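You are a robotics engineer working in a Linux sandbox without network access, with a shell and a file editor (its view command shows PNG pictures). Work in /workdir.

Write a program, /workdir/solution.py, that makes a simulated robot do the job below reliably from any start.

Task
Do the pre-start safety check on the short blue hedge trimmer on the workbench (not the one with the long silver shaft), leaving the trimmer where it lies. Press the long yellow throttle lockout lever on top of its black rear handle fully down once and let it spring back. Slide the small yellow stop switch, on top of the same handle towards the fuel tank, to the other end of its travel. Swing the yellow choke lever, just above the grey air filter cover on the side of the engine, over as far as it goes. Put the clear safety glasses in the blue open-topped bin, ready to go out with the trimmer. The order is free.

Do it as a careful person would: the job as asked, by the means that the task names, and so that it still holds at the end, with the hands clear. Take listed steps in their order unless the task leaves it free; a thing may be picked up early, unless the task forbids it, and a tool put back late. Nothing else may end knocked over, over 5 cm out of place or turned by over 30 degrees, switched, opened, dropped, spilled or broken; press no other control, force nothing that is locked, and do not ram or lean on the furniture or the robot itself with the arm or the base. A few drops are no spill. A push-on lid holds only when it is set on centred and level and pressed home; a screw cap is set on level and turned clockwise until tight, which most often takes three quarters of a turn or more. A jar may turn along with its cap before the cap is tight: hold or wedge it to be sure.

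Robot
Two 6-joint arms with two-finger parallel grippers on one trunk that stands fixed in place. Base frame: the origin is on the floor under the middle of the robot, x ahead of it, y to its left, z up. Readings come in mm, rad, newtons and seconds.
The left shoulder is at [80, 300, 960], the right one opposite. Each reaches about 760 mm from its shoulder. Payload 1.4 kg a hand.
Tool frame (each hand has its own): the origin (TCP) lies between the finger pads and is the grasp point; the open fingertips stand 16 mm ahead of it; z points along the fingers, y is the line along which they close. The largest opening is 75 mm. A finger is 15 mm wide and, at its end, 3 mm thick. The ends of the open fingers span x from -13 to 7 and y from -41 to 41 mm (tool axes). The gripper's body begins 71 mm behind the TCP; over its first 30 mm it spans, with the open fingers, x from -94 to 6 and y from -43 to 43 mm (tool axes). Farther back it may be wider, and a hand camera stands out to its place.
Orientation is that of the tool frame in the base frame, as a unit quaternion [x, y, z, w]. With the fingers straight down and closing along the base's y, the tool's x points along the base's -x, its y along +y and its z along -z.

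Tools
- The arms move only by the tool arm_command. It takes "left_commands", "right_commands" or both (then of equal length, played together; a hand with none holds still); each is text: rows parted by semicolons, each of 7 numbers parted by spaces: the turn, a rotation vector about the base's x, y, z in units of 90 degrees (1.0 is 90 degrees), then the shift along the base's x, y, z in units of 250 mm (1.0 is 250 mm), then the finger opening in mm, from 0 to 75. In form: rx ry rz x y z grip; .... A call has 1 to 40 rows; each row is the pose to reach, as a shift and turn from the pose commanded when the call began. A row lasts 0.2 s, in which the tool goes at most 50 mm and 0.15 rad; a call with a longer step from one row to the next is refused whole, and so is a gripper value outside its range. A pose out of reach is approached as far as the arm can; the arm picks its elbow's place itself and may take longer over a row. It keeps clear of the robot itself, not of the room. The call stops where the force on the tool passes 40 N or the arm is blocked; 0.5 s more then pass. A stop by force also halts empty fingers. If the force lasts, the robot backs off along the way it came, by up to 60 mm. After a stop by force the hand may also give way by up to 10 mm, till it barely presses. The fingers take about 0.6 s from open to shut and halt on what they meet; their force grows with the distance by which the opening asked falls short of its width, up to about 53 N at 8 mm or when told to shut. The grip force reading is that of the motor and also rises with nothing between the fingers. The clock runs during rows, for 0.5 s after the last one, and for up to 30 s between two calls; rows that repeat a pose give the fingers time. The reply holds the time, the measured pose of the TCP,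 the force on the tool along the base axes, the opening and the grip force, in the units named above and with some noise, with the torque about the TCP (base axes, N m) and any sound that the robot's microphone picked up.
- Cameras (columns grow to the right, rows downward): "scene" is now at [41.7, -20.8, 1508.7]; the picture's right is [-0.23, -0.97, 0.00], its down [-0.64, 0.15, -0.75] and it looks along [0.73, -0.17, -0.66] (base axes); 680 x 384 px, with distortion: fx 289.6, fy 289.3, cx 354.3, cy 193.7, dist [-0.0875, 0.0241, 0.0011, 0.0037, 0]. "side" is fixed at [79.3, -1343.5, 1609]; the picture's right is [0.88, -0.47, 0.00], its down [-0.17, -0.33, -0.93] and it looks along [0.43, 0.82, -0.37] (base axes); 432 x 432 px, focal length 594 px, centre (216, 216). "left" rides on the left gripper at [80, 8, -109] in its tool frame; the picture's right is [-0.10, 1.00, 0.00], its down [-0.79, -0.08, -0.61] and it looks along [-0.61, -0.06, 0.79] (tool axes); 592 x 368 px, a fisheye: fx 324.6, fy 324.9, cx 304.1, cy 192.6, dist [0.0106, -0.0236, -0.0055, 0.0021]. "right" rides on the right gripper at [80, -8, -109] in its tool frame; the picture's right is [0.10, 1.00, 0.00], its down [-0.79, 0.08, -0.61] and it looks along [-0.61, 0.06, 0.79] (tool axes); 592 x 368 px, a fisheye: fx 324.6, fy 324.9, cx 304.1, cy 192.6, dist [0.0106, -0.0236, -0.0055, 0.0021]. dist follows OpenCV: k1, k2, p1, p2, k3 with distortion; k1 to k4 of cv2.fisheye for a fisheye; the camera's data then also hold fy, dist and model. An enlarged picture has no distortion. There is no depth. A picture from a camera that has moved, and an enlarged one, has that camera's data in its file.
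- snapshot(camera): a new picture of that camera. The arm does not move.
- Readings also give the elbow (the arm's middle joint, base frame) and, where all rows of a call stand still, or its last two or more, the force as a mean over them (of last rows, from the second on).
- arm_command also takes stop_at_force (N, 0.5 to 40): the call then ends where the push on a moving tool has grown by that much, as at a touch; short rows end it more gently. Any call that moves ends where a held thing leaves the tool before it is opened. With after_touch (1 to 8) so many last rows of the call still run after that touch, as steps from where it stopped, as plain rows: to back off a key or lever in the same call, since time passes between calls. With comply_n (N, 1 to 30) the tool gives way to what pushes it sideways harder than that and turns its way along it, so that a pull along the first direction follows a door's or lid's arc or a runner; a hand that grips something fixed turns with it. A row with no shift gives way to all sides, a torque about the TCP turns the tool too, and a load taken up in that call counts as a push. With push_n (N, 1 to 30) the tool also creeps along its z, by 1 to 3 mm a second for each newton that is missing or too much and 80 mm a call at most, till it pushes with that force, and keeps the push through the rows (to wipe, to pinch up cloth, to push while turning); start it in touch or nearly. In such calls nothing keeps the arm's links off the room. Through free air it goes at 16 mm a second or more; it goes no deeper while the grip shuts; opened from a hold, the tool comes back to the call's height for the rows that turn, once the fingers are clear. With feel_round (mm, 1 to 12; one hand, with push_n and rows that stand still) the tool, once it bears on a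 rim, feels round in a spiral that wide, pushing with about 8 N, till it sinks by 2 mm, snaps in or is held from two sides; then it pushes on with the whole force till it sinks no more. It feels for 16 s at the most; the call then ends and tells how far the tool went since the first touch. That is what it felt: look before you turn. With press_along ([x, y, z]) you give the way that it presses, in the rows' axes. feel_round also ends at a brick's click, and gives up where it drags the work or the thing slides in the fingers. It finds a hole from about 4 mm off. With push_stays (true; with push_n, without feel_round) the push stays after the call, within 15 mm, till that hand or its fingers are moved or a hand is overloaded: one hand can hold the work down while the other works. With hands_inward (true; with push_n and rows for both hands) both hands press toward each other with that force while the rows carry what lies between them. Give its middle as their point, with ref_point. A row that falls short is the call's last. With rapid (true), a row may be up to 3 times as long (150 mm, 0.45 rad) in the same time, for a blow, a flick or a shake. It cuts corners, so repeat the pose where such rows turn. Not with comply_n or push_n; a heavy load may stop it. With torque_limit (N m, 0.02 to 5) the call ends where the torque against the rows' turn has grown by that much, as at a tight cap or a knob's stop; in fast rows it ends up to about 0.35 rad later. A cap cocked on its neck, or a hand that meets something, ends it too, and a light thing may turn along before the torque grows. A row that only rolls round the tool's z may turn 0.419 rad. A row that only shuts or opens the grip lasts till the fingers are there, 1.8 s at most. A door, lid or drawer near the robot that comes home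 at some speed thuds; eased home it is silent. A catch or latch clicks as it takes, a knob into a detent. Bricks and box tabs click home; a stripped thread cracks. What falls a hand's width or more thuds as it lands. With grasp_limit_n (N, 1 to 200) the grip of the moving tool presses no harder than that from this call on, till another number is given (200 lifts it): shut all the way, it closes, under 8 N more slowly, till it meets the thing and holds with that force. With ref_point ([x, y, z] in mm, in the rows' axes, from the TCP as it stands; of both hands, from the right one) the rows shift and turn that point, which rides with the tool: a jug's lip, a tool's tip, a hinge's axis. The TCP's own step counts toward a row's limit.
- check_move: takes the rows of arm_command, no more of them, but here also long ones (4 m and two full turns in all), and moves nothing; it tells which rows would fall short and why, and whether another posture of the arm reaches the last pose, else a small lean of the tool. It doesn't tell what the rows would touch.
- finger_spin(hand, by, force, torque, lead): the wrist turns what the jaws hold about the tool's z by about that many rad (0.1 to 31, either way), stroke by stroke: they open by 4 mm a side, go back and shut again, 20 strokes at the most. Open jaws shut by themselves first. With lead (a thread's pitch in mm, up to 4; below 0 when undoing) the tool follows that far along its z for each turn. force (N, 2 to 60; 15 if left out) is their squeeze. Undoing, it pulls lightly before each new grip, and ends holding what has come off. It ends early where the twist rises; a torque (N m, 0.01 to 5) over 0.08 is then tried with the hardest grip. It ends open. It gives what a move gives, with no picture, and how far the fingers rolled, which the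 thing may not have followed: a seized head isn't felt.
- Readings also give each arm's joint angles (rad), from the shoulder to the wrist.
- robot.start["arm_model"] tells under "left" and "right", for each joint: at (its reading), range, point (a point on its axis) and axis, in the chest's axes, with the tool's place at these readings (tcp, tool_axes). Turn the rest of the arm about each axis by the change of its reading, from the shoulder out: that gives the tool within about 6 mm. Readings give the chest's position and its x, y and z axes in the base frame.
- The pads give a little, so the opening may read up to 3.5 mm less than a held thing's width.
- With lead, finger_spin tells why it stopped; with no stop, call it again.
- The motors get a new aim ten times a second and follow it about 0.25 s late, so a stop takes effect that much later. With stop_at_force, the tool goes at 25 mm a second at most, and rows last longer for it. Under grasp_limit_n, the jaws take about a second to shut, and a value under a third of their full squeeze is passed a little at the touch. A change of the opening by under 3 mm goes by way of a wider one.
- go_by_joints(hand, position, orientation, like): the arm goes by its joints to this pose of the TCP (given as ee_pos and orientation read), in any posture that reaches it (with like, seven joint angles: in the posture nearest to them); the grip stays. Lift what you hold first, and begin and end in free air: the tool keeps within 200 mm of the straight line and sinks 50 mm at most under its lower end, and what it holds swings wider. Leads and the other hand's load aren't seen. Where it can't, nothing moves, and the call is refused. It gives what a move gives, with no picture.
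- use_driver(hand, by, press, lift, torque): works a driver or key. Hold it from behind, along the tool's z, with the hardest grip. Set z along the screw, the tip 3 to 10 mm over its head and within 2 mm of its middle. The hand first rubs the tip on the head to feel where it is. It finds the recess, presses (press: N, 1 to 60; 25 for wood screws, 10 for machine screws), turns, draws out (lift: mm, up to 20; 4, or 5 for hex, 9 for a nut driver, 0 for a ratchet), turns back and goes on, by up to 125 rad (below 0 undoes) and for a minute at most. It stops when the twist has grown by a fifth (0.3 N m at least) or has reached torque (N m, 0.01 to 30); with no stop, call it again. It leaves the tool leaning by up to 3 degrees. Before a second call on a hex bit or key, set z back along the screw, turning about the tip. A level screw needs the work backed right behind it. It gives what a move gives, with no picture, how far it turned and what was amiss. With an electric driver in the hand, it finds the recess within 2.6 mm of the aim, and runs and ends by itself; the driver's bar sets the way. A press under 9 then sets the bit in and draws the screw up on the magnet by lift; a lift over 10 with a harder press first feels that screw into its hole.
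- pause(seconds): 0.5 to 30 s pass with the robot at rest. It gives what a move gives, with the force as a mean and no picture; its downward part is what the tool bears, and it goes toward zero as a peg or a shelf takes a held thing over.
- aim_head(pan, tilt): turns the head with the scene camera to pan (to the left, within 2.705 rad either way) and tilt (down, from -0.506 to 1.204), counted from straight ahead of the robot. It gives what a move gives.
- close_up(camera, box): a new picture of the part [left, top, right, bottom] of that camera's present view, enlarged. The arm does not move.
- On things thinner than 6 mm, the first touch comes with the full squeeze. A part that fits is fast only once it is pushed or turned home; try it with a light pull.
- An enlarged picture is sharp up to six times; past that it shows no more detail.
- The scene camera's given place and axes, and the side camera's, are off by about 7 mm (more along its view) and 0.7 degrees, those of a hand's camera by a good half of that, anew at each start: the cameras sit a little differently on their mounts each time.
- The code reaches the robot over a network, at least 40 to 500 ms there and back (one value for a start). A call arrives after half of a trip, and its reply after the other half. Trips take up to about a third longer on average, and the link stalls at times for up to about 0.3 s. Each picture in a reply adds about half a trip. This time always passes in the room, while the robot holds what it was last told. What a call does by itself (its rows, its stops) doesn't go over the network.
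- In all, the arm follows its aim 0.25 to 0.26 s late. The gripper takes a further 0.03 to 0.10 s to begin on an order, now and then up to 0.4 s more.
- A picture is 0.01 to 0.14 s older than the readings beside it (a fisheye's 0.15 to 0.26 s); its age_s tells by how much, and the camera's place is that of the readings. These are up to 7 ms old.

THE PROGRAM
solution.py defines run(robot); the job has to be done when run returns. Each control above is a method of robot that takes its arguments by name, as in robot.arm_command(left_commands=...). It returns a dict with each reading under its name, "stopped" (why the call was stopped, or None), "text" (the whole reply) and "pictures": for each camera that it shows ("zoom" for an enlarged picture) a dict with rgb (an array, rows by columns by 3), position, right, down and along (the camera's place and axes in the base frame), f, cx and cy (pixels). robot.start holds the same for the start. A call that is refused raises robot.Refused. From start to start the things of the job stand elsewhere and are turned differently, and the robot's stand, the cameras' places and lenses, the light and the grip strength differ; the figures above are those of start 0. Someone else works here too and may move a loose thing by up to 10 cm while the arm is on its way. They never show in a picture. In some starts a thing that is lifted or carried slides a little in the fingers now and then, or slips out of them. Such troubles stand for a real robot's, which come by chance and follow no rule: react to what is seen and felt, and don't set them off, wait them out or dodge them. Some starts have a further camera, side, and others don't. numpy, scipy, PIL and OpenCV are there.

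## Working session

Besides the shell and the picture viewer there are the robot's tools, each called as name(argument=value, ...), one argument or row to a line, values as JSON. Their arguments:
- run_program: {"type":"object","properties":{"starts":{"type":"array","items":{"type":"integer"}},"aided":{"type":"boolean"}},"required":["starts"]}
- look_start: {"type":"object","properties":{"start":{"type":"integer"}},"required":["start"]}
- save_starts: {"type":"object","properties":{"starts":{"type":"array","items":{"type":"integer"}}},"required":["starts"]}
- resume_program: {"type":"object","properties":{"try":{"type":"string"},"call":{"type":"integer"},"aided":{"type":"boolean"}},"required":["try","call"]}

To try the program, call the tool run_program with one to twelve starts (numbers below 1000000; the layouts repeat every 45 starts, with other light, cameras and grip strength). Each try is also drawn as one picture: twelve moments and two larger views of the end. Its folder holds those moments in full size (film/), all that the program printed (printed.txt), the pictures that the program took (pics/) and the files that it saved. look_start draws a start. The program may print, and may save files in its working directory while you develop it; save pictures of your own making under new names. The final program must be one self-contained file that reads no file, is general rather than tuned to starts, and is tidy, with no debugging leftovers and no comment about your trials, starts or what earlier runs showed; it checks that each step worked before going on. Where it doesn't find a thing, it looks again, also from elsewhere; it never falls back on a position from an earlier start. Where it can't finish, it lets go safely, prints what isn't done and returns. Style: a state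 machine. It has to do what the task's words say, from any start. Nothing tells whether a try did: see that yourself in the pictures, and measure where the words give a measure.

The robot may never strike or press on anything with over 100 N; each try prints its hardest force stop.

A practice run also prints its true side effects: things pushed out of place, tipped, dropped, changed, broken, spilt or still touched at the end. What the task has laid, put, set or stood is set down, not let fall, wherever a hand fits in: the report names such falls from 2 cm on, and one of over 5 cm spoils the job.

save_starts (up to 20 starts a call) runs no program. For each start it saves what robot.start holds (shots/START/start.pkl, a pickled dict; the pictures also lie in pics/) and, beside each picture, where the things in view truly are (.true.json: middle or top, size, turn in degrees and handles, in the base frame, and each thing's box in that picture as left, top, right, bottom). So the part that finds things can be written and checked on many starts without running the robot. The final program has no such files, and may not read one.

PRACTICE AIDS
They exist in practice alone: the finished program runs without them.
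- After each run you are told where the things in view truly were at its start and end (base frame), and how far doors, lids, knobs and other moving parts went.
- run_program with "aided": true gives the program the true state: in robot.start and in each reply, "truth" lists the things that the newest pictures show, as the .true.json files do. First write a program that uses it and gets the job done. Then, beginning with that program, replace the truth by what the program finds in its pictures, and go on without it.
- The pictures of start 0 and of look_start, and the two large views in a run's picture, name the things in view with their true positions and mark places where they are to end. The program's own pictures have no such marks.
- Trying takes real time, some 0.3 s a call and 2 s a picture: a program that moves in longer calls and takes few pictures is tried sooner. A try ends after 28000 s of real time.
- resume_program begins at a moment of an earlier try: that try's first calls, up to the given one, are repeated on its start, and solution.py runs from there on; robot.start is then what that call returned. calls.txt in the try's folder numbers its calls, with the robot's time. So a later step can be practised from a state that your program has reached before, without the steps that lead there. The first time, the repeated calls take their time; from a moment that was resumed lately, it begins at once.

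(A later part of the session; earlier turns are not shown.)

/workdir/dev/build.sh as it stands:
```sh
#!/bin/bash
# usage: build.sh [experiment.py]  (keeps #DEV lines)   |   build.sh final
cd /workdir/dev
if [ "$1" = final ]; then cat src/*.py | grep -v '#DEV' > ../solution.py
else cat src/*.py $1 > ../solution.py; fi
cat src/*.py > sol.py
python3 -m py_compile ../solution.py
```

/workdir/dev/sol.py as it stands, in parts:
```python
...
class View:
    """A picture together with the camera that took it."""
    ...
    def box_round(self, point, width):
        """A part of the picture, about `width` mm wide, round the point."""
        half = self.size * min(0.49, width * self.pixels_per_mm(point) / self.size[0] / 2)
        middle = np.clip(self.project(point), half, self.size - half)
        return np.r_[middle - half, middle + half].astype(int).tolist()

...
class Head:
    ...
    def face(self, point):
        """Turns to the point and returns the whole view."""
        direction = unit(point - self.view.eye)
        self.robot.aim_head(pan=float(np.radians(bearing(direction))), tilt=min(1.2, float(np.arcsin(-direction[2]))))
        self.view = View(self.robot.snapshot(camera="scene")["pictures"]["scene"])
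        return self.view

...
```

View /workdir/runs/075_start725/film.png

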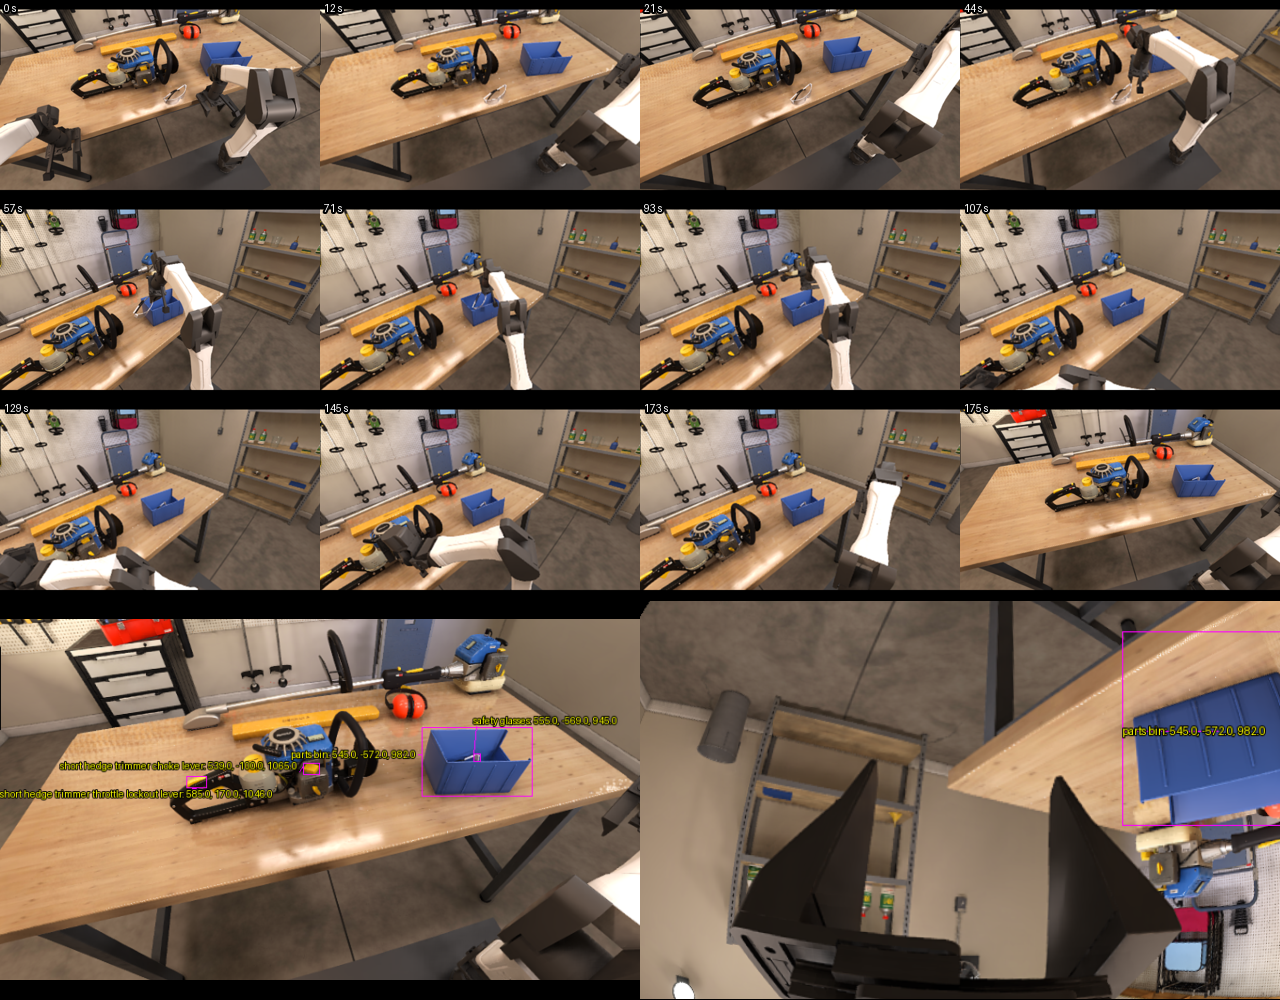

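```bash
cd /workdir/runs/075_start725; ls pics | grep png | tail -22; cd /workdir/dev; cat mont.py; cat src/30_arm.py
```

```text
070_right.png
073_right.png
075_right.png
079_right.png
081_right.png
085_right.png
087_right.png
092_right.png
094_right.png
098_right.png
103_right.png
106_right.png
108_right.png
111_right.png
113_right.png
118_right.png
122_right.png
126_right.png
131_right.png
134_right.png
152_scene.png
153_zoom.png
import sys,glob
from PIL import Image
# usage: mont.py cols scale files...
cols=int(sys.argv[1]); sc=float(sys.argv[2]); fs=sys.argv[3:]
ims=[Image.open(f).convert('RGB') for f in fs]; w=max(i.width for i in ims); h=max(i.height for i in ims)
W=Image.new('RGB',(w*cols,h*((len(ims)+cols-1)//cols)))
for i,m in enumerate(ims): W.paste(m,((i%cols)*w,(i//cols)*h))
W=W.resize((int(W.width*sc),int(W.height*sc)),Image.LANCZOS); W.save('/workdir/dev/v.png'); print(W.size)


# ---------------------------------------------------------------- arms
#
# A posture is six joint angles in degrees: swing, shoulder, elbow, wrist pitch, wrist yaw, roll.

LIMITS = vec([-145, 145], [-60, 115], [24, 172], [-85, 85], [-85, 85], [-115, 115])
SHOULDER, UPPER_ARM, FOREARM, WRIST_LINK = vec(20, 0, 0), vec(0, 0, 264), vec(-60, 0, 245), vec(0, 0, 74)
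WRIST = vec(-44, 0, -166.3)    # where the last two joints meet, in the tool frame
TIP = vec(6, 0, 16)            # the lower corner of the shut fingertips, in the tool frame
HAND_CAMERA = vec(80, 0, -109)
PLAY = vec(0.13, 0.4, 0.32, 0.32, 0.24, 0.2)    # how far each joint trails its aim through friction
FOLDED, TUCKED, RAISED = (-17, 83, 79, 0, 0), (-38, 142, 0, 0, 0), (-17, 83, -5, 0, 0)


def at_tip(axes, tip):
    return Pose(axes, tip - axes @ TIP)


def hand_spheres(gap):
    """The hand as spheres [x, y, z, radius] in the tool frame."""
    finger = [(13, [1], 3), (0, [3, -9], 3), (-15, [1, -12, -24], 5),
              (-35, [-4, -25, -45], 10), (-58, [-8, -35, -60, -80], 15)]
    spheres = [[x, side * (gap / 2 + half), z, half]
               for z, xs, half in finger for x in xs for side in (-1, 1)]
    spheres += [[x, y, -86, 20] for x in (-78, -44, -10) for y in (-32, 0, 32)]
    spheres += [[-44, 0, z, 36] for z in (-120, -145, -166)]
    spheres += [[80, 0, -112, 26], [45, 0, -118, 14], [15, 0, -118, 14]]
    return np.array(spheres, float)


def outside_fingers(points, gap):
    """How far points in the tool frame lie outside the wedge that two fingers and their gap make up."""
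    x, y, back = points[..., 0], np.abs(points[..., 1]), TIP[2] - points[..., 2]
    edge = np.interp(back, [0, 16, 31, 51, 74], [-5, -13, -29, -55, -95])
    return np.max([-back, x - 7, (edge - x) / 1.25, y - gap / 2 - 2.5 - back / 4], 0)


def between(a, b, share):
    return Pose(rotation(rotvec_of(b.R @ a.R.T) * share) @ a.R, a.p + (b.p - a.p) * share)


def rows_needed(a, b, step, twist=0.115):
    return max(norm(b.p - a.p) / step, norm(rotvec_of(b.R @ a.R.T)) / min(twist, step / 150))


def rows_through(start, goals, *limits):
    """Poses on the straight way through the goals, no farther apart than the limits allow."""
    poses = []
    for a, b in zip([start, *goals], goals):
        count = max(1, int(np.ceil(rows_needed(a, b, *limits))))
        poses += [between(a, b, (i + 1) / count) for i in range(count)]
    return poses


class Arm:
    """One arm with its gripper and camera. Postures are as read; poses are corrected for what the readings are off."""

    def __init__(self, robot, side):
        self.robot, self.side = robot, side
        outward = 1 if side == "left" else -1
        self.base = robot.start["chest position"] + vec(60, 300 * outward, 0)
        self.rests = [(70 * outward, *FOLDED), (-30 * outward, *TUCKED), (105 * outward, *FOLDED)]
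        self.camera_shift = self.view = None
        self.offsets, self.shift = np.zeros(6), np.zeros(3)    # how far the joints and the whole arm are off
        self.lead = np.zeros(6)
        self.read(robot.start)
        self.grip = float(np.clip(self.gap, 0, 75))
        self.aim, self.trail = self.pose, []    # the pose as commanded, and earlier ones to go back by
        self.first_view = self.pose, View(robot.start["pictures"][side])
        mask_hand(self.first_view[1], self.pose, 20)

    def forward(self, q):
        """The tool's pose in this posture, and the places of the elbow and the two wrist joints."""
        q = np.moveaxis(q + self.offsets, -1, 0)
        plane = turn("z", q[0])
        pitches = plane @ turn("y", np.cumsum(q[1:4], 0))
        links = [axes @ link for axes, link in zip(pitches, (UPPER_ARM, FOREARM, WRIST_LINK))]
        joints = self.base + plane @ SHOULDER + np.cumsum(links, 0)
        axes = pitches[-1] @ turn("x", q[4]) @ turn("z", q[5])
        return Pose(axes, joints[-1] - axes @ WRIST), joints

    def posture_at(self, pose):
        """The posture that puts the tool there, whatever the joints' limits; NaN if much too far."""
        wrist = pose(WRIST) - self.base
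        back = turn("z", -bearing(wrist))
        axes = back @ pose.R
        pitch = (bearing(axes[..., ::-2, 2]) + 60) % 360 - 60
        yaw, roll = -np.degrees(np.arcsin(np.clip(axes[..., 1, 2], -1, 1))), bearing(axes[..., 1, 1::-1])
        end = apply(back, wrist) - SHOULDER - turn("y", pitch) @ WRIST_LINK
        a, b, c = norm(UPPER_ARM), norm(FOREARM), norm(end)
        cosine = (c * c - a * a - b * b) / (2 * a * b)
        bend = np.arccos(np.where(cosine < 1.1, np.clip(cosine, -1, 1), np.nan))
        shoulder = bearing(end[..., ::-2]) - np.degrees(np.arctan2(b * np.sin(bend), a + b * np.cos(bend)))
        elbow = np.degrees(bend) - bearing(FOREARM[::-2])
        return np.stack([bearing(wrist), shoulder, elbow, pitch - shoulder - elbow, yaw, roll], -1) - self.offsets

    def bent(self, pose, angles):
        """The pose after the wrist's joints have turned by these angles."""
        q = np.nan_to_num(self.posture_at(pose))
        return pose @ self.forward(q)[0].inverse() @ self.forward(q + angles)[0]

    def correct(self, pose):
        """Learns how far the readings are off from the pose at which the tool has been found to be."""
        change = self.posture_at(Pose(pose.R, self.pose(WRIST) - pose.R @ WRIST)) - self.posture_at(self.pose)
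        offsets = np.r_[0, 0, 0, change[1:4].sum(), change[4:]]
        shift = pose.p - self.bent(self.pose, offsets).p
        note("correct", self.side, offsets[3:].round(1), shift.round())  #DEV
        if not (norm(offsets) < 15 and norm(shift) < 80):
            raise Trouble(f"the {self.side} camera and the head do not agree")
        self.offsets, self.shift, self.base = self.offsets + offsets, self.shift + shift, self.base + shift
        self.pose = pose

    def ease(self, pose):
        """How many degrees the tightest joint has to spare there; below zero if out of reach."""
        q = self.posture_at(pose)
        return np.nan_to_num(np.minimum(q - LIMITS[:, 0], LIMITS[:, 1] - q).min(-1), nan=-90)

    def raised(self, pose, height):
        """The pose after the shoulder alone has lifted the fingertips by about `height` mm."""
        angle = np.degrees(height / norm((pose(TIP) - self.base)[..., :2]))
        return self.forward(self.posture_at(pose) - angle[..., None] * np.eye(6)[1])[0]

    def pointing_at(self, point):
        """The pose that brings the fingertips nearest to the point by the wrist alone."""
        q, wrist = self.posture_at(self.pose), np.eye(6)[3:5]
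        slope = np.stack([self.forward(q + e)[0](TIP) - self.pose(TIP) for e in wrist], 1)
        return self.forward(q + np.linalg.lstsq(slope, point - self.pose(TIP), rcond=None)[0] @ wrist)[0]

    def spheres(self, pose, gap):
        """The hand and forearm as centres in the base frame and radii."""
        hand = hand_spheres(gap)
        elbow, end, wrist = self.forward(self.posture_at(pose))[1]
        forearm = np.stack([*np.linspace(wrist, end, 3), *np.linspace(end, elbow, 6)[1:]], -2)
        return np.concatenate([pose(hand[:, :3]), forearm], -2), np.r_[hand[:, 3], np.full(8, 38)]

    def can_see(self, points):
        """Which points in the tool frame the hand's camera shows, past the nearly shut fingers."""
        pose, view = self.first_view
        return view.shows(view.project(pose(points)))

    def read(self, reply):
        own = {key[len(self.side) + 1:]: value for key, value in reply.items()
               if key.startswith(self.side + "_")}
        self.reading = Pose(Rotation.from_quat(own["orientation"]).as_matrix(), own["ee_pos"])
        self.pose = self.bent(self.reading.shifted(self.shift), self.offsets)
        self.force = np.array(own["wrist_force"], float)  #DEV
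        self.gap = own["finger_gap"]

    def lead_on(self, poses):
        """The poses with each joint led a little in the way that it turns, to make up for friction, and drawn
        in where the arm would be all but stretched."""
        aims, first, q = [], self.lead, self.posture_at(self.pose)
        for pose in poses:
            q, before = self.posture_at(pose), q
            q = q + max(0, 29 - q[2]) * vec(0, -0.49, 1, -0.51, 0, 0)
            if np.isfinite(q - before).all():
                play = PLAY + vec(0, 0.6, 0, 0, 0, 0) * max(0, np.sin(np.radians(q[1])))
                self.lead = np.clip(self.lead + 3 * (q - before), -play, play)
                pose = self.forward(q + self.lead - first)[0]
            aims.append(pose)
        return aims

    def play(self, poses, grip=None, **options):
        """Runs the poses as rows."""
        self.grip = self.grip if grip is None else grip
        aim, origin, *poses = (self.bent(pose, -self.offsets) for pose in [self.aim, self.pose, *self.lead_on(poses)])
        poses = rows_through(origin, poses, 49, 0.145)
        for first in range(0, len(poses), 40):
            part = poses[first:first + 40]
            rows = [np.r_[rotvec_of(pose.R @ origin.R.T) / (np.pi / 2), (pose.p - origin.p) / 250,
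                          self.grip] for pose in part]
            text = "; ".join(" ".join(f"{value:.5f}" for value in row) for row in rows)
            reply = self.robot.arm_command(**{self.side + "_commands": text}, **options)
            self.read(reply)
            self.reply = reply  #DEV
            if "out of reach" in reply["text"] or reply["stopped"]: note("  !!", reply["stopped"], [l for l in reply["text"].split("\n") if "out of reach" in l])  #DEV
            if "sound" in reply["text"].lower(): note("  ~~", [l for l in reply["text"].split("\n") if "sound" in l.lower()])  #DEV
            if reply["stopped"]:
                self.aim = self.pose
                kind = Slip if "left the tool" in reply["stopped"] else Trouble
                raise kind(f"the {self.side} arm was stopped: {reply['stopped']}")
            aim, origin = Pose(part[-1].R @ origin.R.T @ aim.R, aim.p + part[-1].p - origin.p), part[-1]
            self.aim = self.bent(aim, self.offsets)

    def move(self, *goals, step=35, hold=0, **options):
        """Straight through the goals, at most `step` mm a row."""
        if not all(np.isfinite(goal.p).all() for goal in goals):
            raise Trouble(f"the place is out of the {self.side} arm's reach")
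        self.play(rows_through(self.pose, goals + goals[-1:] * hold, step), **options)

    def set_fingers(self, grip, force=200):
        try:
            self.move(self.pose, grip=grip, hold=3, grasp_limit_n=force)
        except Slip:    # a control that gives way between the fingers can end the squeeze early
            self.move(self.pose, grip=grip, hold=3, grasp_limit_n=force)

    def mark(self):
        """Notes this pose as a step on the way out of a tight place."""
        if not self.trail:
            self.aim = self.pose
        self.trail.append(self.aim)

    def steer(self, *goals, step=12):
        """As move, after a mark: any push that has built up since then is taken off on the way."""
        self.pose = self.aim
        self.move(*goals, step=step)

    def retrace(self):
        """Goes back through the noted poses."""
        if self.trail:
            way, self.trail = self.trail[::-1], []
            self.steer(*way)

    def path(self, *postures):
        """The tool's poses on the way through the postures, evenly by the joints."""
        q = [self.posture_at(self.pose)]
        for goal in np.array(postures, float):
            coarse = self.forward(np.linspace(q[-1], goal, 9))[0]
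            count = 8 * max(rows_needed(coarse[i], coarse[i + 1], 38) for i in range(8))
            q += list(np.linspace(q[-1], goal, int(np.ceil(count - 1e-3)) + 1)[1:])
        return self.forward(np.array(q[1:] or q))[0]

    def mask(self, view):
        """Marks blind what the hand and the forearm may hide in another camera's picture."""
        centres, radii = self.spheres(self.pose, self.gap)
        for pixel, size in zip(view.project(centres), (radii + 22) * view.pixels_per_mm(centres)):
            cv2.circle(view.blind, pixel.astype(int).tolist(), int(size), 1, -1)

    def look(self):
        self.view = self.view_from(self.robot.snapshot(camera=self.side), self.side)
        return self.view

    def zoom(self, point, width):
        """An enlarged part of the last view, about `width` mm wide, round the point."""
        return self.view_from(self.robot.close_up(camera=self.side, box=self.view.box_round(point, width)), "zoom")

    def view_from(self, reply, name):
        """A picture from the hand's camera, with the part that the hand covers marked blind."""
        LAST["truth"] = reply.get("truth", [])  #DEV
        view = View(reply["pictures"][name])
        view.eye = self.pose(self.reading.local(view.eye) + self.camera_shift)
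        view.axes = view.axes @ self.reading.R @ self.pose.R.T
        mask_hand(view, self.pose, self.gap)
        return view


def mask_hand(view, tool, gap):
    finger = vec([7, 0, 16], [-5, 0, 16], [7, 3, 16], [7, 11, -15], [7, 0, -50], [7, 30, -50],
                 [-75, 0, -50], [-75, 30, -50])
    parts = [(finger + [0, gap / 2, 0]) * [1, side, 1] for side in (-1, 1)]
    parts.append(box_corners([-44, 0, -80], [50, 24 + gap / 2, 10]))
    for corners in parts:
        hull = cv2.convexHull(view.project(tool(corners)).round().astype(np.int32))
        cv2.fillConvexPoly(view.blind, hull, 1)
        cv2.polylines(view.blind, [hull], True, 1, 8)


def camera_shift(view, tool, gap):
    """How far the hand's camera sits off its given place, judged by the two open fingertips."""
    shade, rows, sides = np.log(view.rgb[..., 1] + 10), [], []
    size = int(9 * view.pixels_per_mm(tool.p))
    for side in (-1, 1):
        underside = (vec([6, 0, 16], [6, 2, 16], [7, 10, -20], [7, 0, -20]) + [0, gap / 2, 0]) * [1, side, 1]
        corners = view.project(tool(underside))
        apex = corners[:2].mean(0)
        pattern = np.full((2 * size + 1, 2 * size + 1), 255, np.uint8)
        cv2.fillConvexPoly(pattern, (16 * (corners - apex + size)).astype(np.int32), 0, cv2.LINE_AA, 4)
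        around = span(2.2 * size, 1)
        patch = cv2.getRectSubPix(shade, (len(around), len(around)), apex.tolist())
        scores = cv2.matchTemplate(patch, pattern.astype(np.float32), cv2.TM_CCOEFF_NORMED)
        peak = peak_of(scores)
        if peak is None or scores.max() < 0.6:
            return None
        ray = view.rays(apex + peak - (len(scores) - 1) / 2)[0] @ tool.R
        rows.append(np.eye(3) - np.outer(ray, ray))
        sides.append(rows[-1] @ (underside[:2].mean(0) - tool.local(view.eye)))
    return np.linalg.lstsq(np.vstack(rows), np.concatenate(sides), rcond=None)[0]


class Head:
    def __init__(self, robot):
        self.robot = robot
        self.view = View(robot.start["pictures"]["scene"])

    def face(self, point):
        """Turns to the point and returns the whole view."""
        direction = unit(point - self.view.eye)
        self.robot.aim_head(pan=float(np.radians(bearing(direction))), tilt=min(1.2, float(np.arcsin(-direction[2]))))
        self.view = View(self.robot.snapshot(camera="scene")["pictures"]["scene"])
        return self.view

    def zoom(self, point, width):
        """An enlarged picture, about `width` mm wide, round the point."""
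        if not self.view.shows(self.view.project(point), self.view.size[1] / 4):
            self.face(point)
        reply = self.robot.close_up(camera="scene", box=self.view.box_round(point, width))
        LAST["truth"] = reply.get("truth", [])  #DEV
        return View(reply["pictures"]["zoom"])
```

```bash
cd /workdir/runs/075_start725/pics; python3 /workdir/dev/mont.py 3 0.9 108_right.png 113_right.png 118_right.png 122_right.png 126_right.png 131_right.png 134_right.png 153_zoom.png
```

```text
(1836, 1039)
```

View /workdir/dev/v.png

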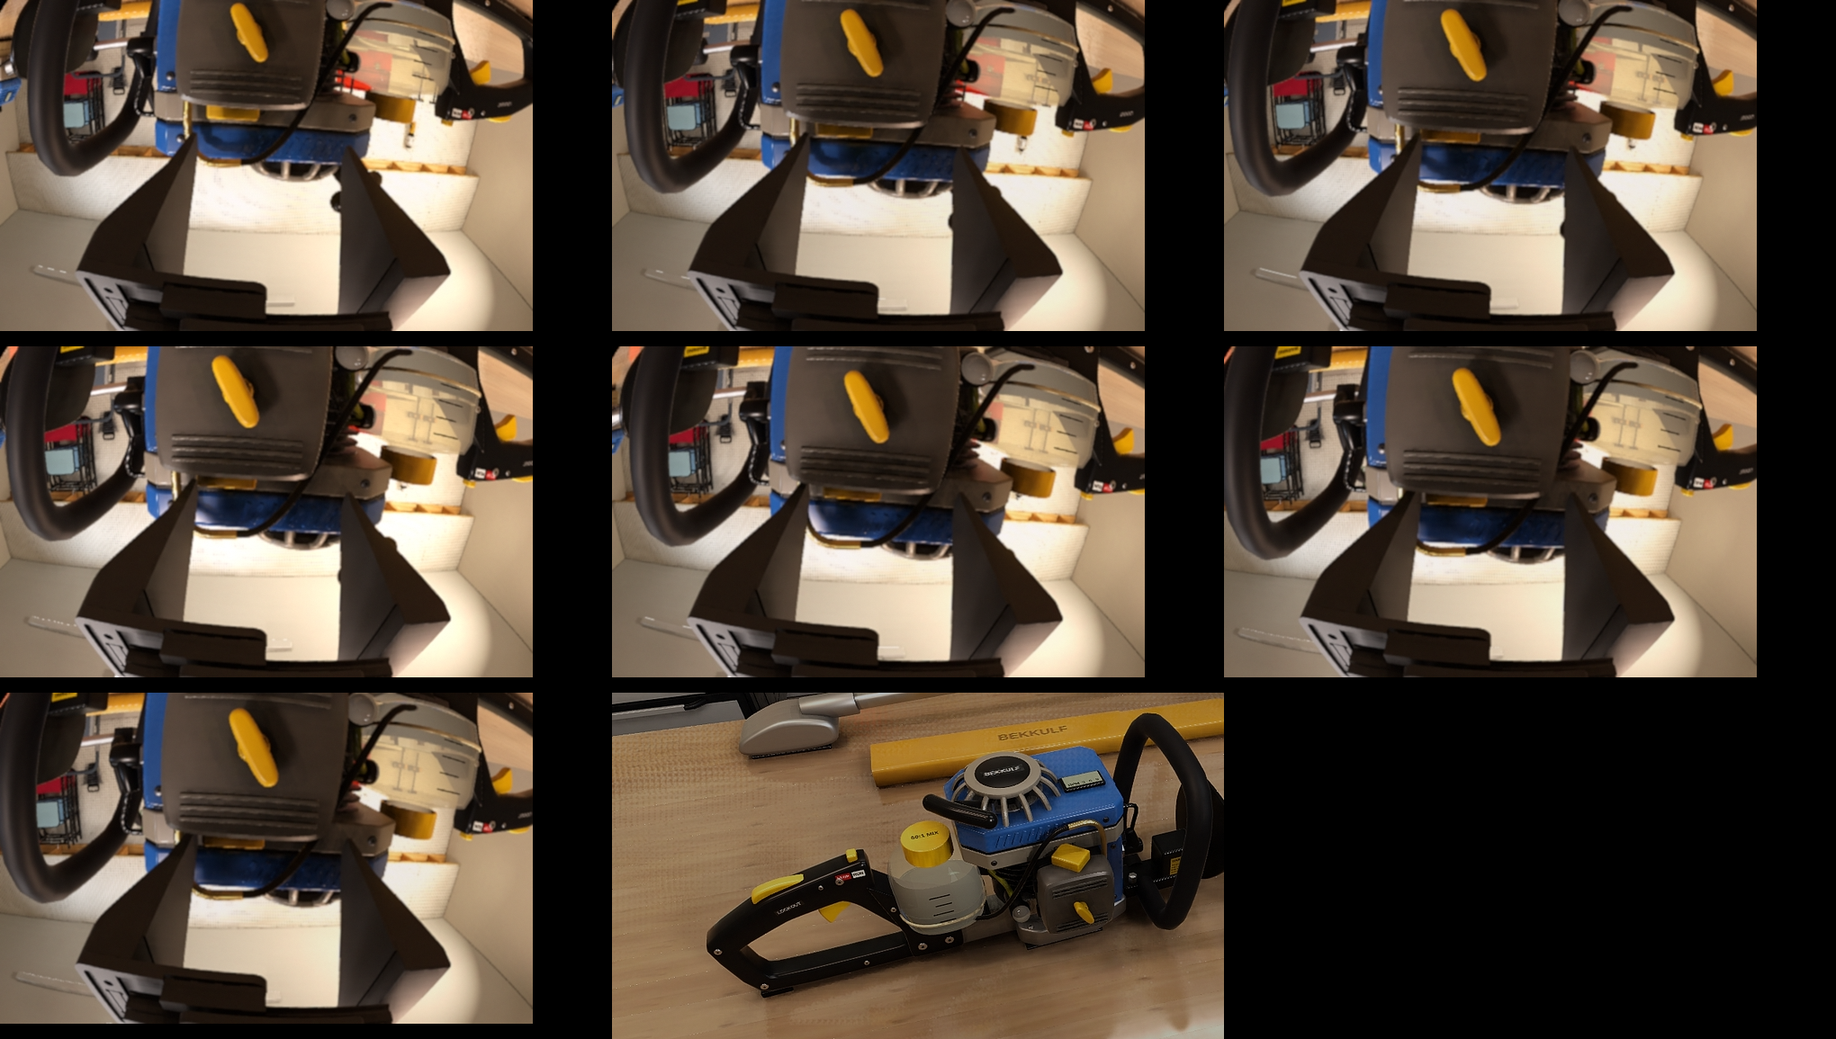

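```bash
cd /workdir/dev; ./build.sh; cat nt.sh; cat src/20_trimmer.py; sed -n 1,125p src/35_find.py
```

```text
#!/bin/bash
for d in /workdir/runs/$1; do echo "== $d"; sed '/TASK lever/q' $d/notes.txt | grep -v 'bring\|travel\|switch\|choke\| t [0-9]\|^ L[0-9]* b .*\] [-0-9]*$\|  load\|^shift\| rest \| up \[' | sed 's/ q=None//; s/\.0\([],]\)/\1/g; s/, (\[[5-8].*$//; s/ gap=[0-9]*//; s/  */ /g; s/^replan \([0-9]*\).*fall=\([-0-9]*\).*/re \1 f\2/; s/ fwd=[-0-9]*//; s/, / /g' | cut -c1-150 | head -${2:-60} | tr '\n' '|'; echo; done


# ---------------------------------------------------------------- the trimmer
#
# Its frame: origin on the bench under the fuel cap, y towards the rear handle, x away from the
# air filter's side.

SCREWS = vec([-14.2, 211.3, 80.4, 3.8, 1], [-14.5, 191.4, 20.2, 3.8, 1], [-14.8, 91.0, 17.3, 2.6, 1],
             [-18.0, 31.8, 23.7, 4.6, 1], [-18.0, 3.3, 23.5, 4.6, 1], [-17.8, 48.0, 84.2, 2.6, 1],
             [-14.7, 103.4, 129.0, 2.4, 1], [-15.0, 86.0, 131.4, 3.6, 1], [-55.3, -163.8, 166.0, 3, -1],
             [-49.0, -172.6, 126.5, 3, -1], [-49.5, -173.1, 57.5, 3, -1], [-55.6, -53.6, 145.7, 3, -1])
HANDLE_TOP = vec([62, 145], [85, 141.5], [100, 138], [118, 134], [150, 125.5], [170, 117])
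SWITCH_TRAVEL = 11 * unit(vec(0, -0.99, 0.15))
CHOKE_PIVOT, CHOKE_TRAVEL = vec(-58, -117, 145.3), 45.0
TRIMMER_MIDDLE = vec(0, 0, 100)
ENGINE = vec(-55, 55, -186, -30, 30, 181)
TRIMMER_BOXES = vec(ENGINE, [-45, 45, -135, -35, 0, 200], [-62, 15, -62, 8, 190, 212],
                    [-100, -55, -166, -84, 0, 140], [-112, -100, -135, -113, 90, 118],
                    [-48, 48, -40, 48, 0, 130], [-24, 24, -24, 24, 0, 152], [-16, 16, 45, 70, 0, 145],
                    [-16, 16, 70, 170, 0, 120], [-16, 16, 170, 225, 0, 115],
                    [-112, 114, -255, -205, 0, 120], [-112, 114, -272, -226, 120, 211],
                    [-70, 70, -310, -170, 0, 160])


def prism(profile, half_width):
    return vec(*[[x, y, z] for y, z in profile for x in (-half_width, half_width)])


def column(plan, low, high):
    return vec(*[[x, y, z] for x, y in plan for z in (low, high)])


def handle_top(y):
    return np.interp(y, *HANDLE_TOP.T)


COVER = column([(side * x, y) for side in (-1, 1) for x, y in
                [(33.5, -30.2), (53.8, -50.4), (53.8, -173.8), (42.4, -184.5)]], 160.2, 178.8)
PARTS = {    # the corners of each part's core and the radius by which it is rounded
    "cap": (column([turn("z", a)[:2, 0] * 22.6 for a in range(0, 360, 10)], 131.5, 150.5), 0.8),
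    "knob": (box_corners([-105.2, -124.0, 103.7], [3.3, 1.2, 11], -30), 2.5),
    "trigger": (prism([(114.1, 93.4), (112.1, 84.5), (108.9, 76.5), (87.2, 96.7)], 4.3), 1.5),
    "lever": (prism([(117.3, 133), (140.3, 133.4), (151.6, 131.4), (160.2, 128.4), (163, 125.5),
                     (164.7, 116.2)], 3.5), 2.0),
    "switch": (box_corners([0, 79.9, 145], [4.4, 3.0, 2.2], -8.6), 1.3),
    "choke": (box_corners([-62.3, -130.7, 145.3], [10.7, 13.5, 3.6]), 1.3),
}


def part_corners(name, state):
    """The corners of a part in the trimmer's frame after this share of its travel."""
    corners = PARTS[name][0]
    if name == "choke":
        swung = (corners - CHOKE_PIVOT) @ turn("z", CHOKE_TRAVEL * state) + CHOKE_PIVOT
        return np.minimum(swung, [-56.5, np.inf, np.inf])    # the rest lies inside the engine
    return corners + SWITCH_TRAVEL * state


def part_cues(view, pose, name, state, reach):
    radius = PARTS[name][1]
    points, normals = outline(view, pose, part_corners(name, state))
    heights = points[:, 2]
    clear = {"trigger": heights < 92, "choke": heights > 145, "knob": heights > 0,
             "cap": ~behind_boxes(pose.local(view.eye), points - [0, 3, 0], ENGINE[None])
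             }.get(name, heights + radius > handle_top(points[:, 1]) + 2)
    return line_cues(view, pose, points[clear], normals[clear], view.yellow_edges, reach, radius)


def cover_cues(view, pose, reach):
    """The two ends and the near lower edge of the engine's blue cover."""
    points, normals = outline(view, pose, COVER, 3)
    ends = (points[:, 2] > 161) & (points[:, 2] < 177)
    lower = grid_of([-53.8], np.arange(-170, -52, 6), [160.2])
    points = np.vstack([points[ends], lower])
    normals = np.vstack([normals[ends], across(view, pose, lower, vec(0, 1, 0))])
    return line_cues(view, pose, points, normals, view.blue_edges, reach, 1.5)


def trimmer_cues(states):
    """The cues of the fixed parts and of the controls whose states are given."""
    def find(view, pose, reach):
        parts = {"cap": 0, "knob": 0, "trigger": 0, "lever": 0, **states}
        return np.vstack([disc_cues(view, pose, SCREWS, reach), cover_cues(view, pose, reach)]
                         + [part_cues(view, pose, name, state, reach) for name, state in parts.items()])
    return find


def trimmer_marks(view, softness):
    yellow = vec([-22, 0, 141], [-18, 12, 141], [-18, -10, 141], [-108, -120, 111], [-108, -124, 104],
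                 [-108, -128, 97], [-73, -123, 147], [-73, -136, 147], [-5, 140, 132], [-5, 153, 129],
                 [-5, 76, 146], [-5, 104, 88])
    black = vec([-14, 72, 120], [-14, 95, 116], [-14, 125, 120], [-14, 150, 104], [-14, 175, 97],
                [-14, 203, 62], [-14, 191, 38], [-14, 150, 20], [-14, 110, 20], [-14, 60, 24], [-14, 58, 90])
    blue = grid_of([-55], np.linspace(-140, -55, 6), [164, 175])
    return [(blur(yellowness(view.rgb), softness), yellow), (blur(darkness(view.rgb), softness), black),
            (blur(blueness(view.rgb), softness), blue)]


# ---------------------------------------------------------------- finding and following things
#
# `search` finds a thing anew in a picture and has its camera check it closely; `track` follows it in
# a picture from a hand. Both tell whether they recognised it.

def grounded(view, pose, points):
    """The pose moved along the line of sight till the lowest of its points is on the bench."""
    ray = pose(points.mean(0)) - view.eye
    return pose.shifted(ray * (BENCH_Z - pose(points)[:, 2].min()) / ray[2])


def standing(view, pose, middle):
    """The pose set upright about the thing's middle, with its origin on the bench."""
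    return grounded(view, pose.turned(turn("z", pose.yaw) @ pose.R.T, pose(middle)), np.zeros((1, 3)))


class Trimmer:
    name, boxes = "trimmer", TRIMMER_BOXES

    def __init__(self):
        self.pose = None
        self.states = {"switch": 0.0, "choke": 0.0}

    @staticmethod
    def guess(view):
        places = grid_of(span(1000, 12), span(1000, 12), [BENCH_Z])
        places = places[(norm(places[:, :2]) < 1000) & (places[:, 0] > 200) & view.shows(view.project(places))]
        return search_bench(view, trimmer_marks(view, 2), Pose(np.eye(3), np.zeros(3)), places, span(60, 10), 12)[0]

    def search(self, view, camera):
        before, self.pose = self.pose, self.guess(view)
        close = camera.zoom(self.pose(TRIMMER_MIDDLE), 600)
        if not self.track(close, TRIMMER_MIDDLE, 16, unsure=("switch", "choke")):
            self.pose = before
            return False
        self.states.update({name: self.state_of(close, name) for name in ("switch", "choke")})
        self.pose = standing(close, self.pose, TRIMMER_MIDDLE)
        return True

    def track(self, view, target, reach=0, unsure=()):
        cues = trimmer_cues({name: state for name, state in self.states.items() if name not in unsure})
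        pivot = self.pose(target)
        fits = [refine(view, self.pose, cues, reaches, pivot, slack)
                for reaches, slack in (((3, 2, 2), (2, 0.7)), ((7, 4, 2, 2), (4, 1.5)))]
        if reach:
            marks = trimmer_marks(view, 3 * view.pixels_per_mm(pivot))
            for depth in span(reach, 15):
                shifts = grid_of(span(reach, 4), span(reach, 4), [depth]) @ view.axes
                guess = best_match(view, marks, self.pose, shifts)[0]
                fits.append(refine(view, guess, cues, (8, 5, 3, 2), pivot, (15, 4 if reach > 20 else 1.5)))
        pose, agreeing = max(fits, key=lambda fit: fit[1][:, 6].sum())
        found = agreeing[:, 6].sum() > max(17, 0.55 * cues(view, pose, 4)[:, 6].sum())
        log(self, view, pose, f"{agreeing[:, 6].sum():.0f}/{cues(view, pose, 4)[:, 6].sum():.0f}", found, target=target, reach=reach, unsure=unsure)  #DEV
        if found:
            self.pose = pose
        return found

    def hides(self, eye, points):
        """The share of the points that lie behind or inside the trimmer, seen from there."""
        return behind_boxes(self.pose.local(eye), self.pose.local(points), TRIMMER_BOXES).mean()

    def state_of(self, view, name):
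        """The share of its travel at which the control covers the yellow in the picture best."""
        covered = functools.partial(self.covered, view, yellowness(view.rgb) - 0.2, name)
        note(f"   {name} {max(np.linspace(0, 1.2, 49), key=covered):.2f}", " ".join(f"{covered(s):.0f}" for s in np.linspace(0, 1.2, 7)))  #DEV
        return max(np.linspace(0, 1, 41), key=covered)

    def lever_is_up(self, view):
        note("  lever area", round(self.covered(view, yellowness(view.rgb), "lever", 0)))  #DEV
        return self.covered(view, yellowness(view.rgb), "lever", 0) > 65

    def covered(self, view, image, name, state):
        """The sum of the image over the part's silhouette, in square mm."""
        corners = self.pose(part_corners(name, state))
        mask = view.silhouette(corners, PARTS[name][1]) * (1 - view.blind)
        return (mask * image).sum() / view.pixels_per_mm(corners[0]) ** 2


class Bin:
    name, boxes = "bin", BIN_BOXES

    def __init__(self):
        self.pose = None

    @staticmethod
    def fit(view, pose, reach, yaws):
        """Tries the bin round the pose and fits the likeliest placements. Returns the best one, how
        well it covers the blue and the share of its outline that is seen."""
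        rate = bin_overlap(view, pose(BIN_MIDDLE), 190 + reach)
        guesses = [pose.turned(turn("z", yaw), pose.p).shifted(shift) for yaw in yaws
                   for shift in grid_of(span(reach, 20), span(reach, 20), [0])]
        fits = []
        for guess in [pose, *sorted(guesses, key=rate)[-5:]]:
            for reaches, slack in (((25, 14, 7), (15, 3)), ((10, 5, 3), (8, 1.5))):
                guess, agreeing = refine(view, guess, bin_cues, reaches, guess(BIN_MIDDLE), slack)
            fits.append((guess, rate(guess), share_seen(view, guess, bin_outline(view, guess)[0], agreeing)))
        return max(fits, key=lambda fit: fit[1] + 0.2 * fit[2] - 0.1 * np.tanh(norm(fit[0].p - pose.p) / 50))

    def search(self, view, camera):
        """Takes a close look at each large blue patch within reach."""
        _, _, stats, middles = cv2.connectedComponentsWithStats((blueness(view.rgb) > 0.5).astype(np.uint8))
        for area, middle in sorted(zip(stats[1:, cv2.CC_STAT_AREA], middles[1:]), key=lambda patch: -patch[0]):
            place = view.on_level(middle, BENCH_Z + BIN_MIDDLE[2])[0]
            if area > 9000 * view.pixels_per_mm(place) ** 2 and norm(place[:2]) < 1200:
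                close = camera.zoom(place, 560)
                pose, overlap, share = self.fit(close, Pose(np.eye(3), place - BIN_MIDDLE), 60, range(0, 360, 12))
                log(self, close, pose, f"{overlap:.2f}/{share:.2f}", overlap > 0.7 and share > 0.55)  #DEV
                if overlap > 0.7 and share > 0.55:
                    self.pose = standing(close, pose, BIN_MIDDLE)
                    return True
        return False

    @staticmethod
    def steadied(view, pose, before, pivot, slack):
        """A fit to a few edges can slide far. Returns the pose near the earlier one that matches the same edges
        best, and the share of them that it does match."""
        cues = bin_cues(view, pose, 3)
        cues = cues[np.abs(misfit(view, pose, cues)) < 1.5]
        near, agreeing = refine(view, before, lambda *_: cues, (40, 15, 6), pivot, slack)
        return near, len(agreeing) / max(len(cues), 1)

    def seen_again(self, view, before):
        """Its pose in a picture from the head, near an earlier one; None if it is not recognised there."""
```

run_program(
  starts=[725],
  aided=true,
)

```text
start 725: the program ran to its end; ended at 159 s after 118 calls; force stops 0; side effects: none; picture: runs/076_start725/film.png
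truly, at the start (base frame, mm): short hedge trimmer throttle lockout lever middle [590.0, 172.0, 1046.0], turned to -0.0 degrees (shut 0.0, open 9.0); short hedge trimmer stop switch middle [590.0, 113.0, 1065.0], slid to -0.0 (shut 0.0, open 11.0); short hedge trimmer choke lever middle [528.0, -99.0, 1065.0], turned to 0.0 degrees (shut 0.0, open 45.0); safety glasses middle [410.0, -226.0, 941.0], turned -67.0 degrees; parts bin middle [545.0, -572.0, 982.0], turned -12.0 degrees; safety glasses right temple middle [433.0, -221.0, 947.0], turned to -0.0 degrees (shut 0.0, open 88.0); safety glasses left temple middle [436.0, -210.0, 947.0], turned to -0.0 degrees (shut 0.0, open 88.0); short hedge trimmer throttle trigger middle [590.0, 134.0, 1012.0], turned to -0.0 degrees (shut 0.0, open 22.0); short hedge trimmer spark plug boot middle [555.0, -168.0, 1036.0], turned to -0.0 degrees (shut 0.0, open 38.0); short hedge trimmer filter cover knob middle [486.0, -93.0, 1023.0], turned to 0.0 degrees (shut 0.0, open 90.0); short hedge trimmer air filter cover middle [501.0, -93.0, 1024.0], turned to 0.0 degrees (shut 0.0, open 100.0); short hedge trimmer primer bulb middle [532.0, -40.0, 995.0], slid to -0.0 (shut 0.0, open 6.0); short hedge trimmer fuel cap middle [590.0, 32.0, 1062.0], turned -90.0 degrees; short hedge trimmer middle [592.0, -12.0, 1024.0], turned -90.0 degrees
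truly, at the end (base frame, mm): short hedge trimmer throttle lockout lever middle [590.0, 172.0, 1046.0], turned to -0.0 degrees (shut 0.0, open 9.0); short hedge trimmer stop switch middle [590.0, 102.0, 1067.0], slid to 11.0 (shut 0.0, open 11.0); short hedge trimmer choke lever middle [520.0, -92.0, 1065.0], turned to 45.0 degrees (shut 0.0, open 45.0); safety glasses middle [547.0, -552.0, 945.0], turned -67.0 degrees; parts bin middle [545.0, -572.0, 982.0], turned -12.0 degrees
truly, parts that move: short hedge trimmer throttle lockout lever turns from 0 (shut) to 9 (open) degrees: -0 at the start, -0 to 9 on the way, -0 at the end; short hedge trimmer stop switch slides from 0 (shut) to 11 (open) mm: -0 at the start, -0 to 11 on the way, 11 at the end; short hedge trimmer choke lever turns from 0 (shut) to 45 (open) degrees: 0 at the start, 0 to 45 on the way, 45 at the end; safety glasses right temple turns from 0 (shut) to 88 (open) degrees: -0 at the start, -0 to -0 on the way, -0 at the end; safety glasses left temple turns from 0 (shut) to 88 (open) degrees: -0 at the start, -0 to 0.2 on the way, 0.2 at the end; short hedge trimmer throttle trigger turns from 0 (shut) to 22 (open) degrees: -0 at the start, -0 to -0 on the way, -0 at the end; short hedge trimmer spark plug boot turns from 0 (shut) to 38 (open) degrees: -0 at the start, -0 to -0 on the way, -0 at the end; short hedge trimmer filter cover knob turns from 0 (shut) to 90 (open) degrees: 0 at the start, 0 to 0 on the way, 0 at the end
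The whole job is done.
```

```bash
cd /workdir/dev; sed -n '/TASK choke/,$p' ../runs/076_start725/notes.txt | cut -c1-200; grep shift ../runs/076_start725/notes.txt; grep correct ../runs/076_start725/notes.txt
cat > xz.py <<'E'


def run(robot):
    s = robot.start
    print({k: v for k, v in s.items() if k.startswith("right_") })
    head = Head.__new__(Head); head.robot = robot
    head.view = View(robot.snapshot(camera="scene")["pictures"]["scene"])
    p = np.array(s["right_ee_pos"])
    head.face(p)
    r = robot.close_up(camera="scene", box=head.view.box_round(p, 230))
    print([(t["name"], t["centre"], t.get("yaw")) for t in r.get("truth", [])])
    r = robot.close_up(camera="right", box=[140, 90, 330, 210])
    print([(t["name"], t["centre"], t.get("yaw")) for t in r.get("truth", [])])
    try:
        robot.snapshot(camera="side")
    except robot.Refused as e:
        print(e)
E
./build.sh xz.py
```

```text
TASK choke 1
choke right 0 13
  travel right 12 [110.  34. 337.]
 L35 t 58/67 j=5/1 tip=[-138 -102  175] gap=75 -0.0 11.0 0.0 -0.0
   bring 0 [ 39.  -7. -21.] [3. 2. 1.] want [-4.8  6.1 -0.5 -7.  -4.  -3. ] got [-4.9  5.4  0.2 -6.8 -4.  -2.8] lead [ 0.   0.8 -0.6  0.   0.   0. ] [-3. -2. -1.]
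   bring 1 [3. 2. 1.] [ 2.  1. -1.] want [ 0.  -0.  -0.  -0.5 -0.5  0. ] got [-0.   0.  -0.1 -0.5 -0.4 -0.4] lead [ 0. -0.  0.  0.  0.  0.] [-4. -2. -4.]
 L36 t 55/66 j=2/0 tip=[-102 -111  155] gap=75 -0.0 11.0 0.0 -0.0
   bring 0 [18.  1. -8.] [ 0. -0.  2.] want [-1.7  3.6 -2.2 -1.3 -1.8 -0.3] got [-1.7  3.7 -2.  -1.4 -1.6 -0.1] lead [0. 0. 0. 0. 0. 0.] [-4. -3. -2.]
   bring 1 [ 0. -0.  2.] [-2. -0. -1.] want [-0.  -0.   0.  -0.4  0.3 -0. ] got [-0.   0.3 -0.7  0.1  0.3 -0.1] lead [0.  0.  0.  0.  0.5 0. ] [-3. -2. -2.]
 L37 t 50/57 j=1/0 tip=[ -82 -109  147] gap=75 -0.0 11.0 0.0 -0.0
   bring 2 [-2. -1. -0.] [-2. -1.  1.] want [ 0.  -0.   0.   0.3  0.2  0. ] got [-0.1 -0.   0.   0.2 -0.1 -0.1] lead [ 0.  -0.   0.   0.6  0.   0. ] [-3. -2. -0.]
 L38 t 56/62 j=0/0 tip=[ -82 -109  146] gap=75 -0.0 11.0 0.0 -0.0
   bring 0 [15. -1. -2.] [ 1. -1.  2.] want [-1.5  2.5 -2.3 -0.4 -1.6 -0.4] got [-1.3  2.4 -1.6 -1.1 -1.5 -0.2] lead [ 0.   0.  -0.  -0.6 -0.5  0. ] [-4. -2. -1.]
   bring 1 [ 1. -1.  2.] [-0. -0. -2.] want [ 0.   0.   0.  -0.6  0.5  0. ] got [-0.   0.  -0.5  0.1  0.3 -0. ] lead [ 0.  -0.   0.   0.   0.5  0. ] [-1.  0.  1.]
   bring 2 [-0. -0. -2.] [-1.  1. -1.] want [ 0.  -0.   0.   0.3 -0.1  0. ] got [-0.2  0.1 -0.1  0.2 -0.2 -0.1] lead [ 0.   0.   0.   0.6 -0.3 -0. ] [-3. -1. -1.]
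 L39 t 50/54 j=0/0 tip=[ -67 -111  145] gap=75 -0.0 11.0 0.0 -0.0
  push [ -66. -141.  144.] [-6. -7. -4.]
  push [ -67. -141.  144.] [-3. -7. -1.]
  push [ -70. -140.  144.] [6. 0. 1.]
  push [ -75. -138.  144.] [ 5. -1.  2.]
  push [ -78. -136.  144.] [ 2. -2.  2.]
  push [ -80. -134.  143.] [ 2. -1.  1.]
  push [ -86. -128.  143.] [ 2. -1.  1.]
  push [ -87. -127.  142.] [-5. -5. -0.]
  push [ -89. -125.  143.] [-5. -6. -2.]
  push [ -92. -122.  144.] [-2. -3. -2.]
  travel right 23 [136.  63. 150.]
 L40 t 112/117 [588  34 928] 0 -0.0 11.0 45.0
   switch 0.95 -25 -10 10 37 57 72 56
   choke 1.00 313 343 393 443 495 541 500
shift right [-0.6  0.8  2.8]
correct right [-1.7 -1.2 -4.7] [-0.  2. -0.]
```

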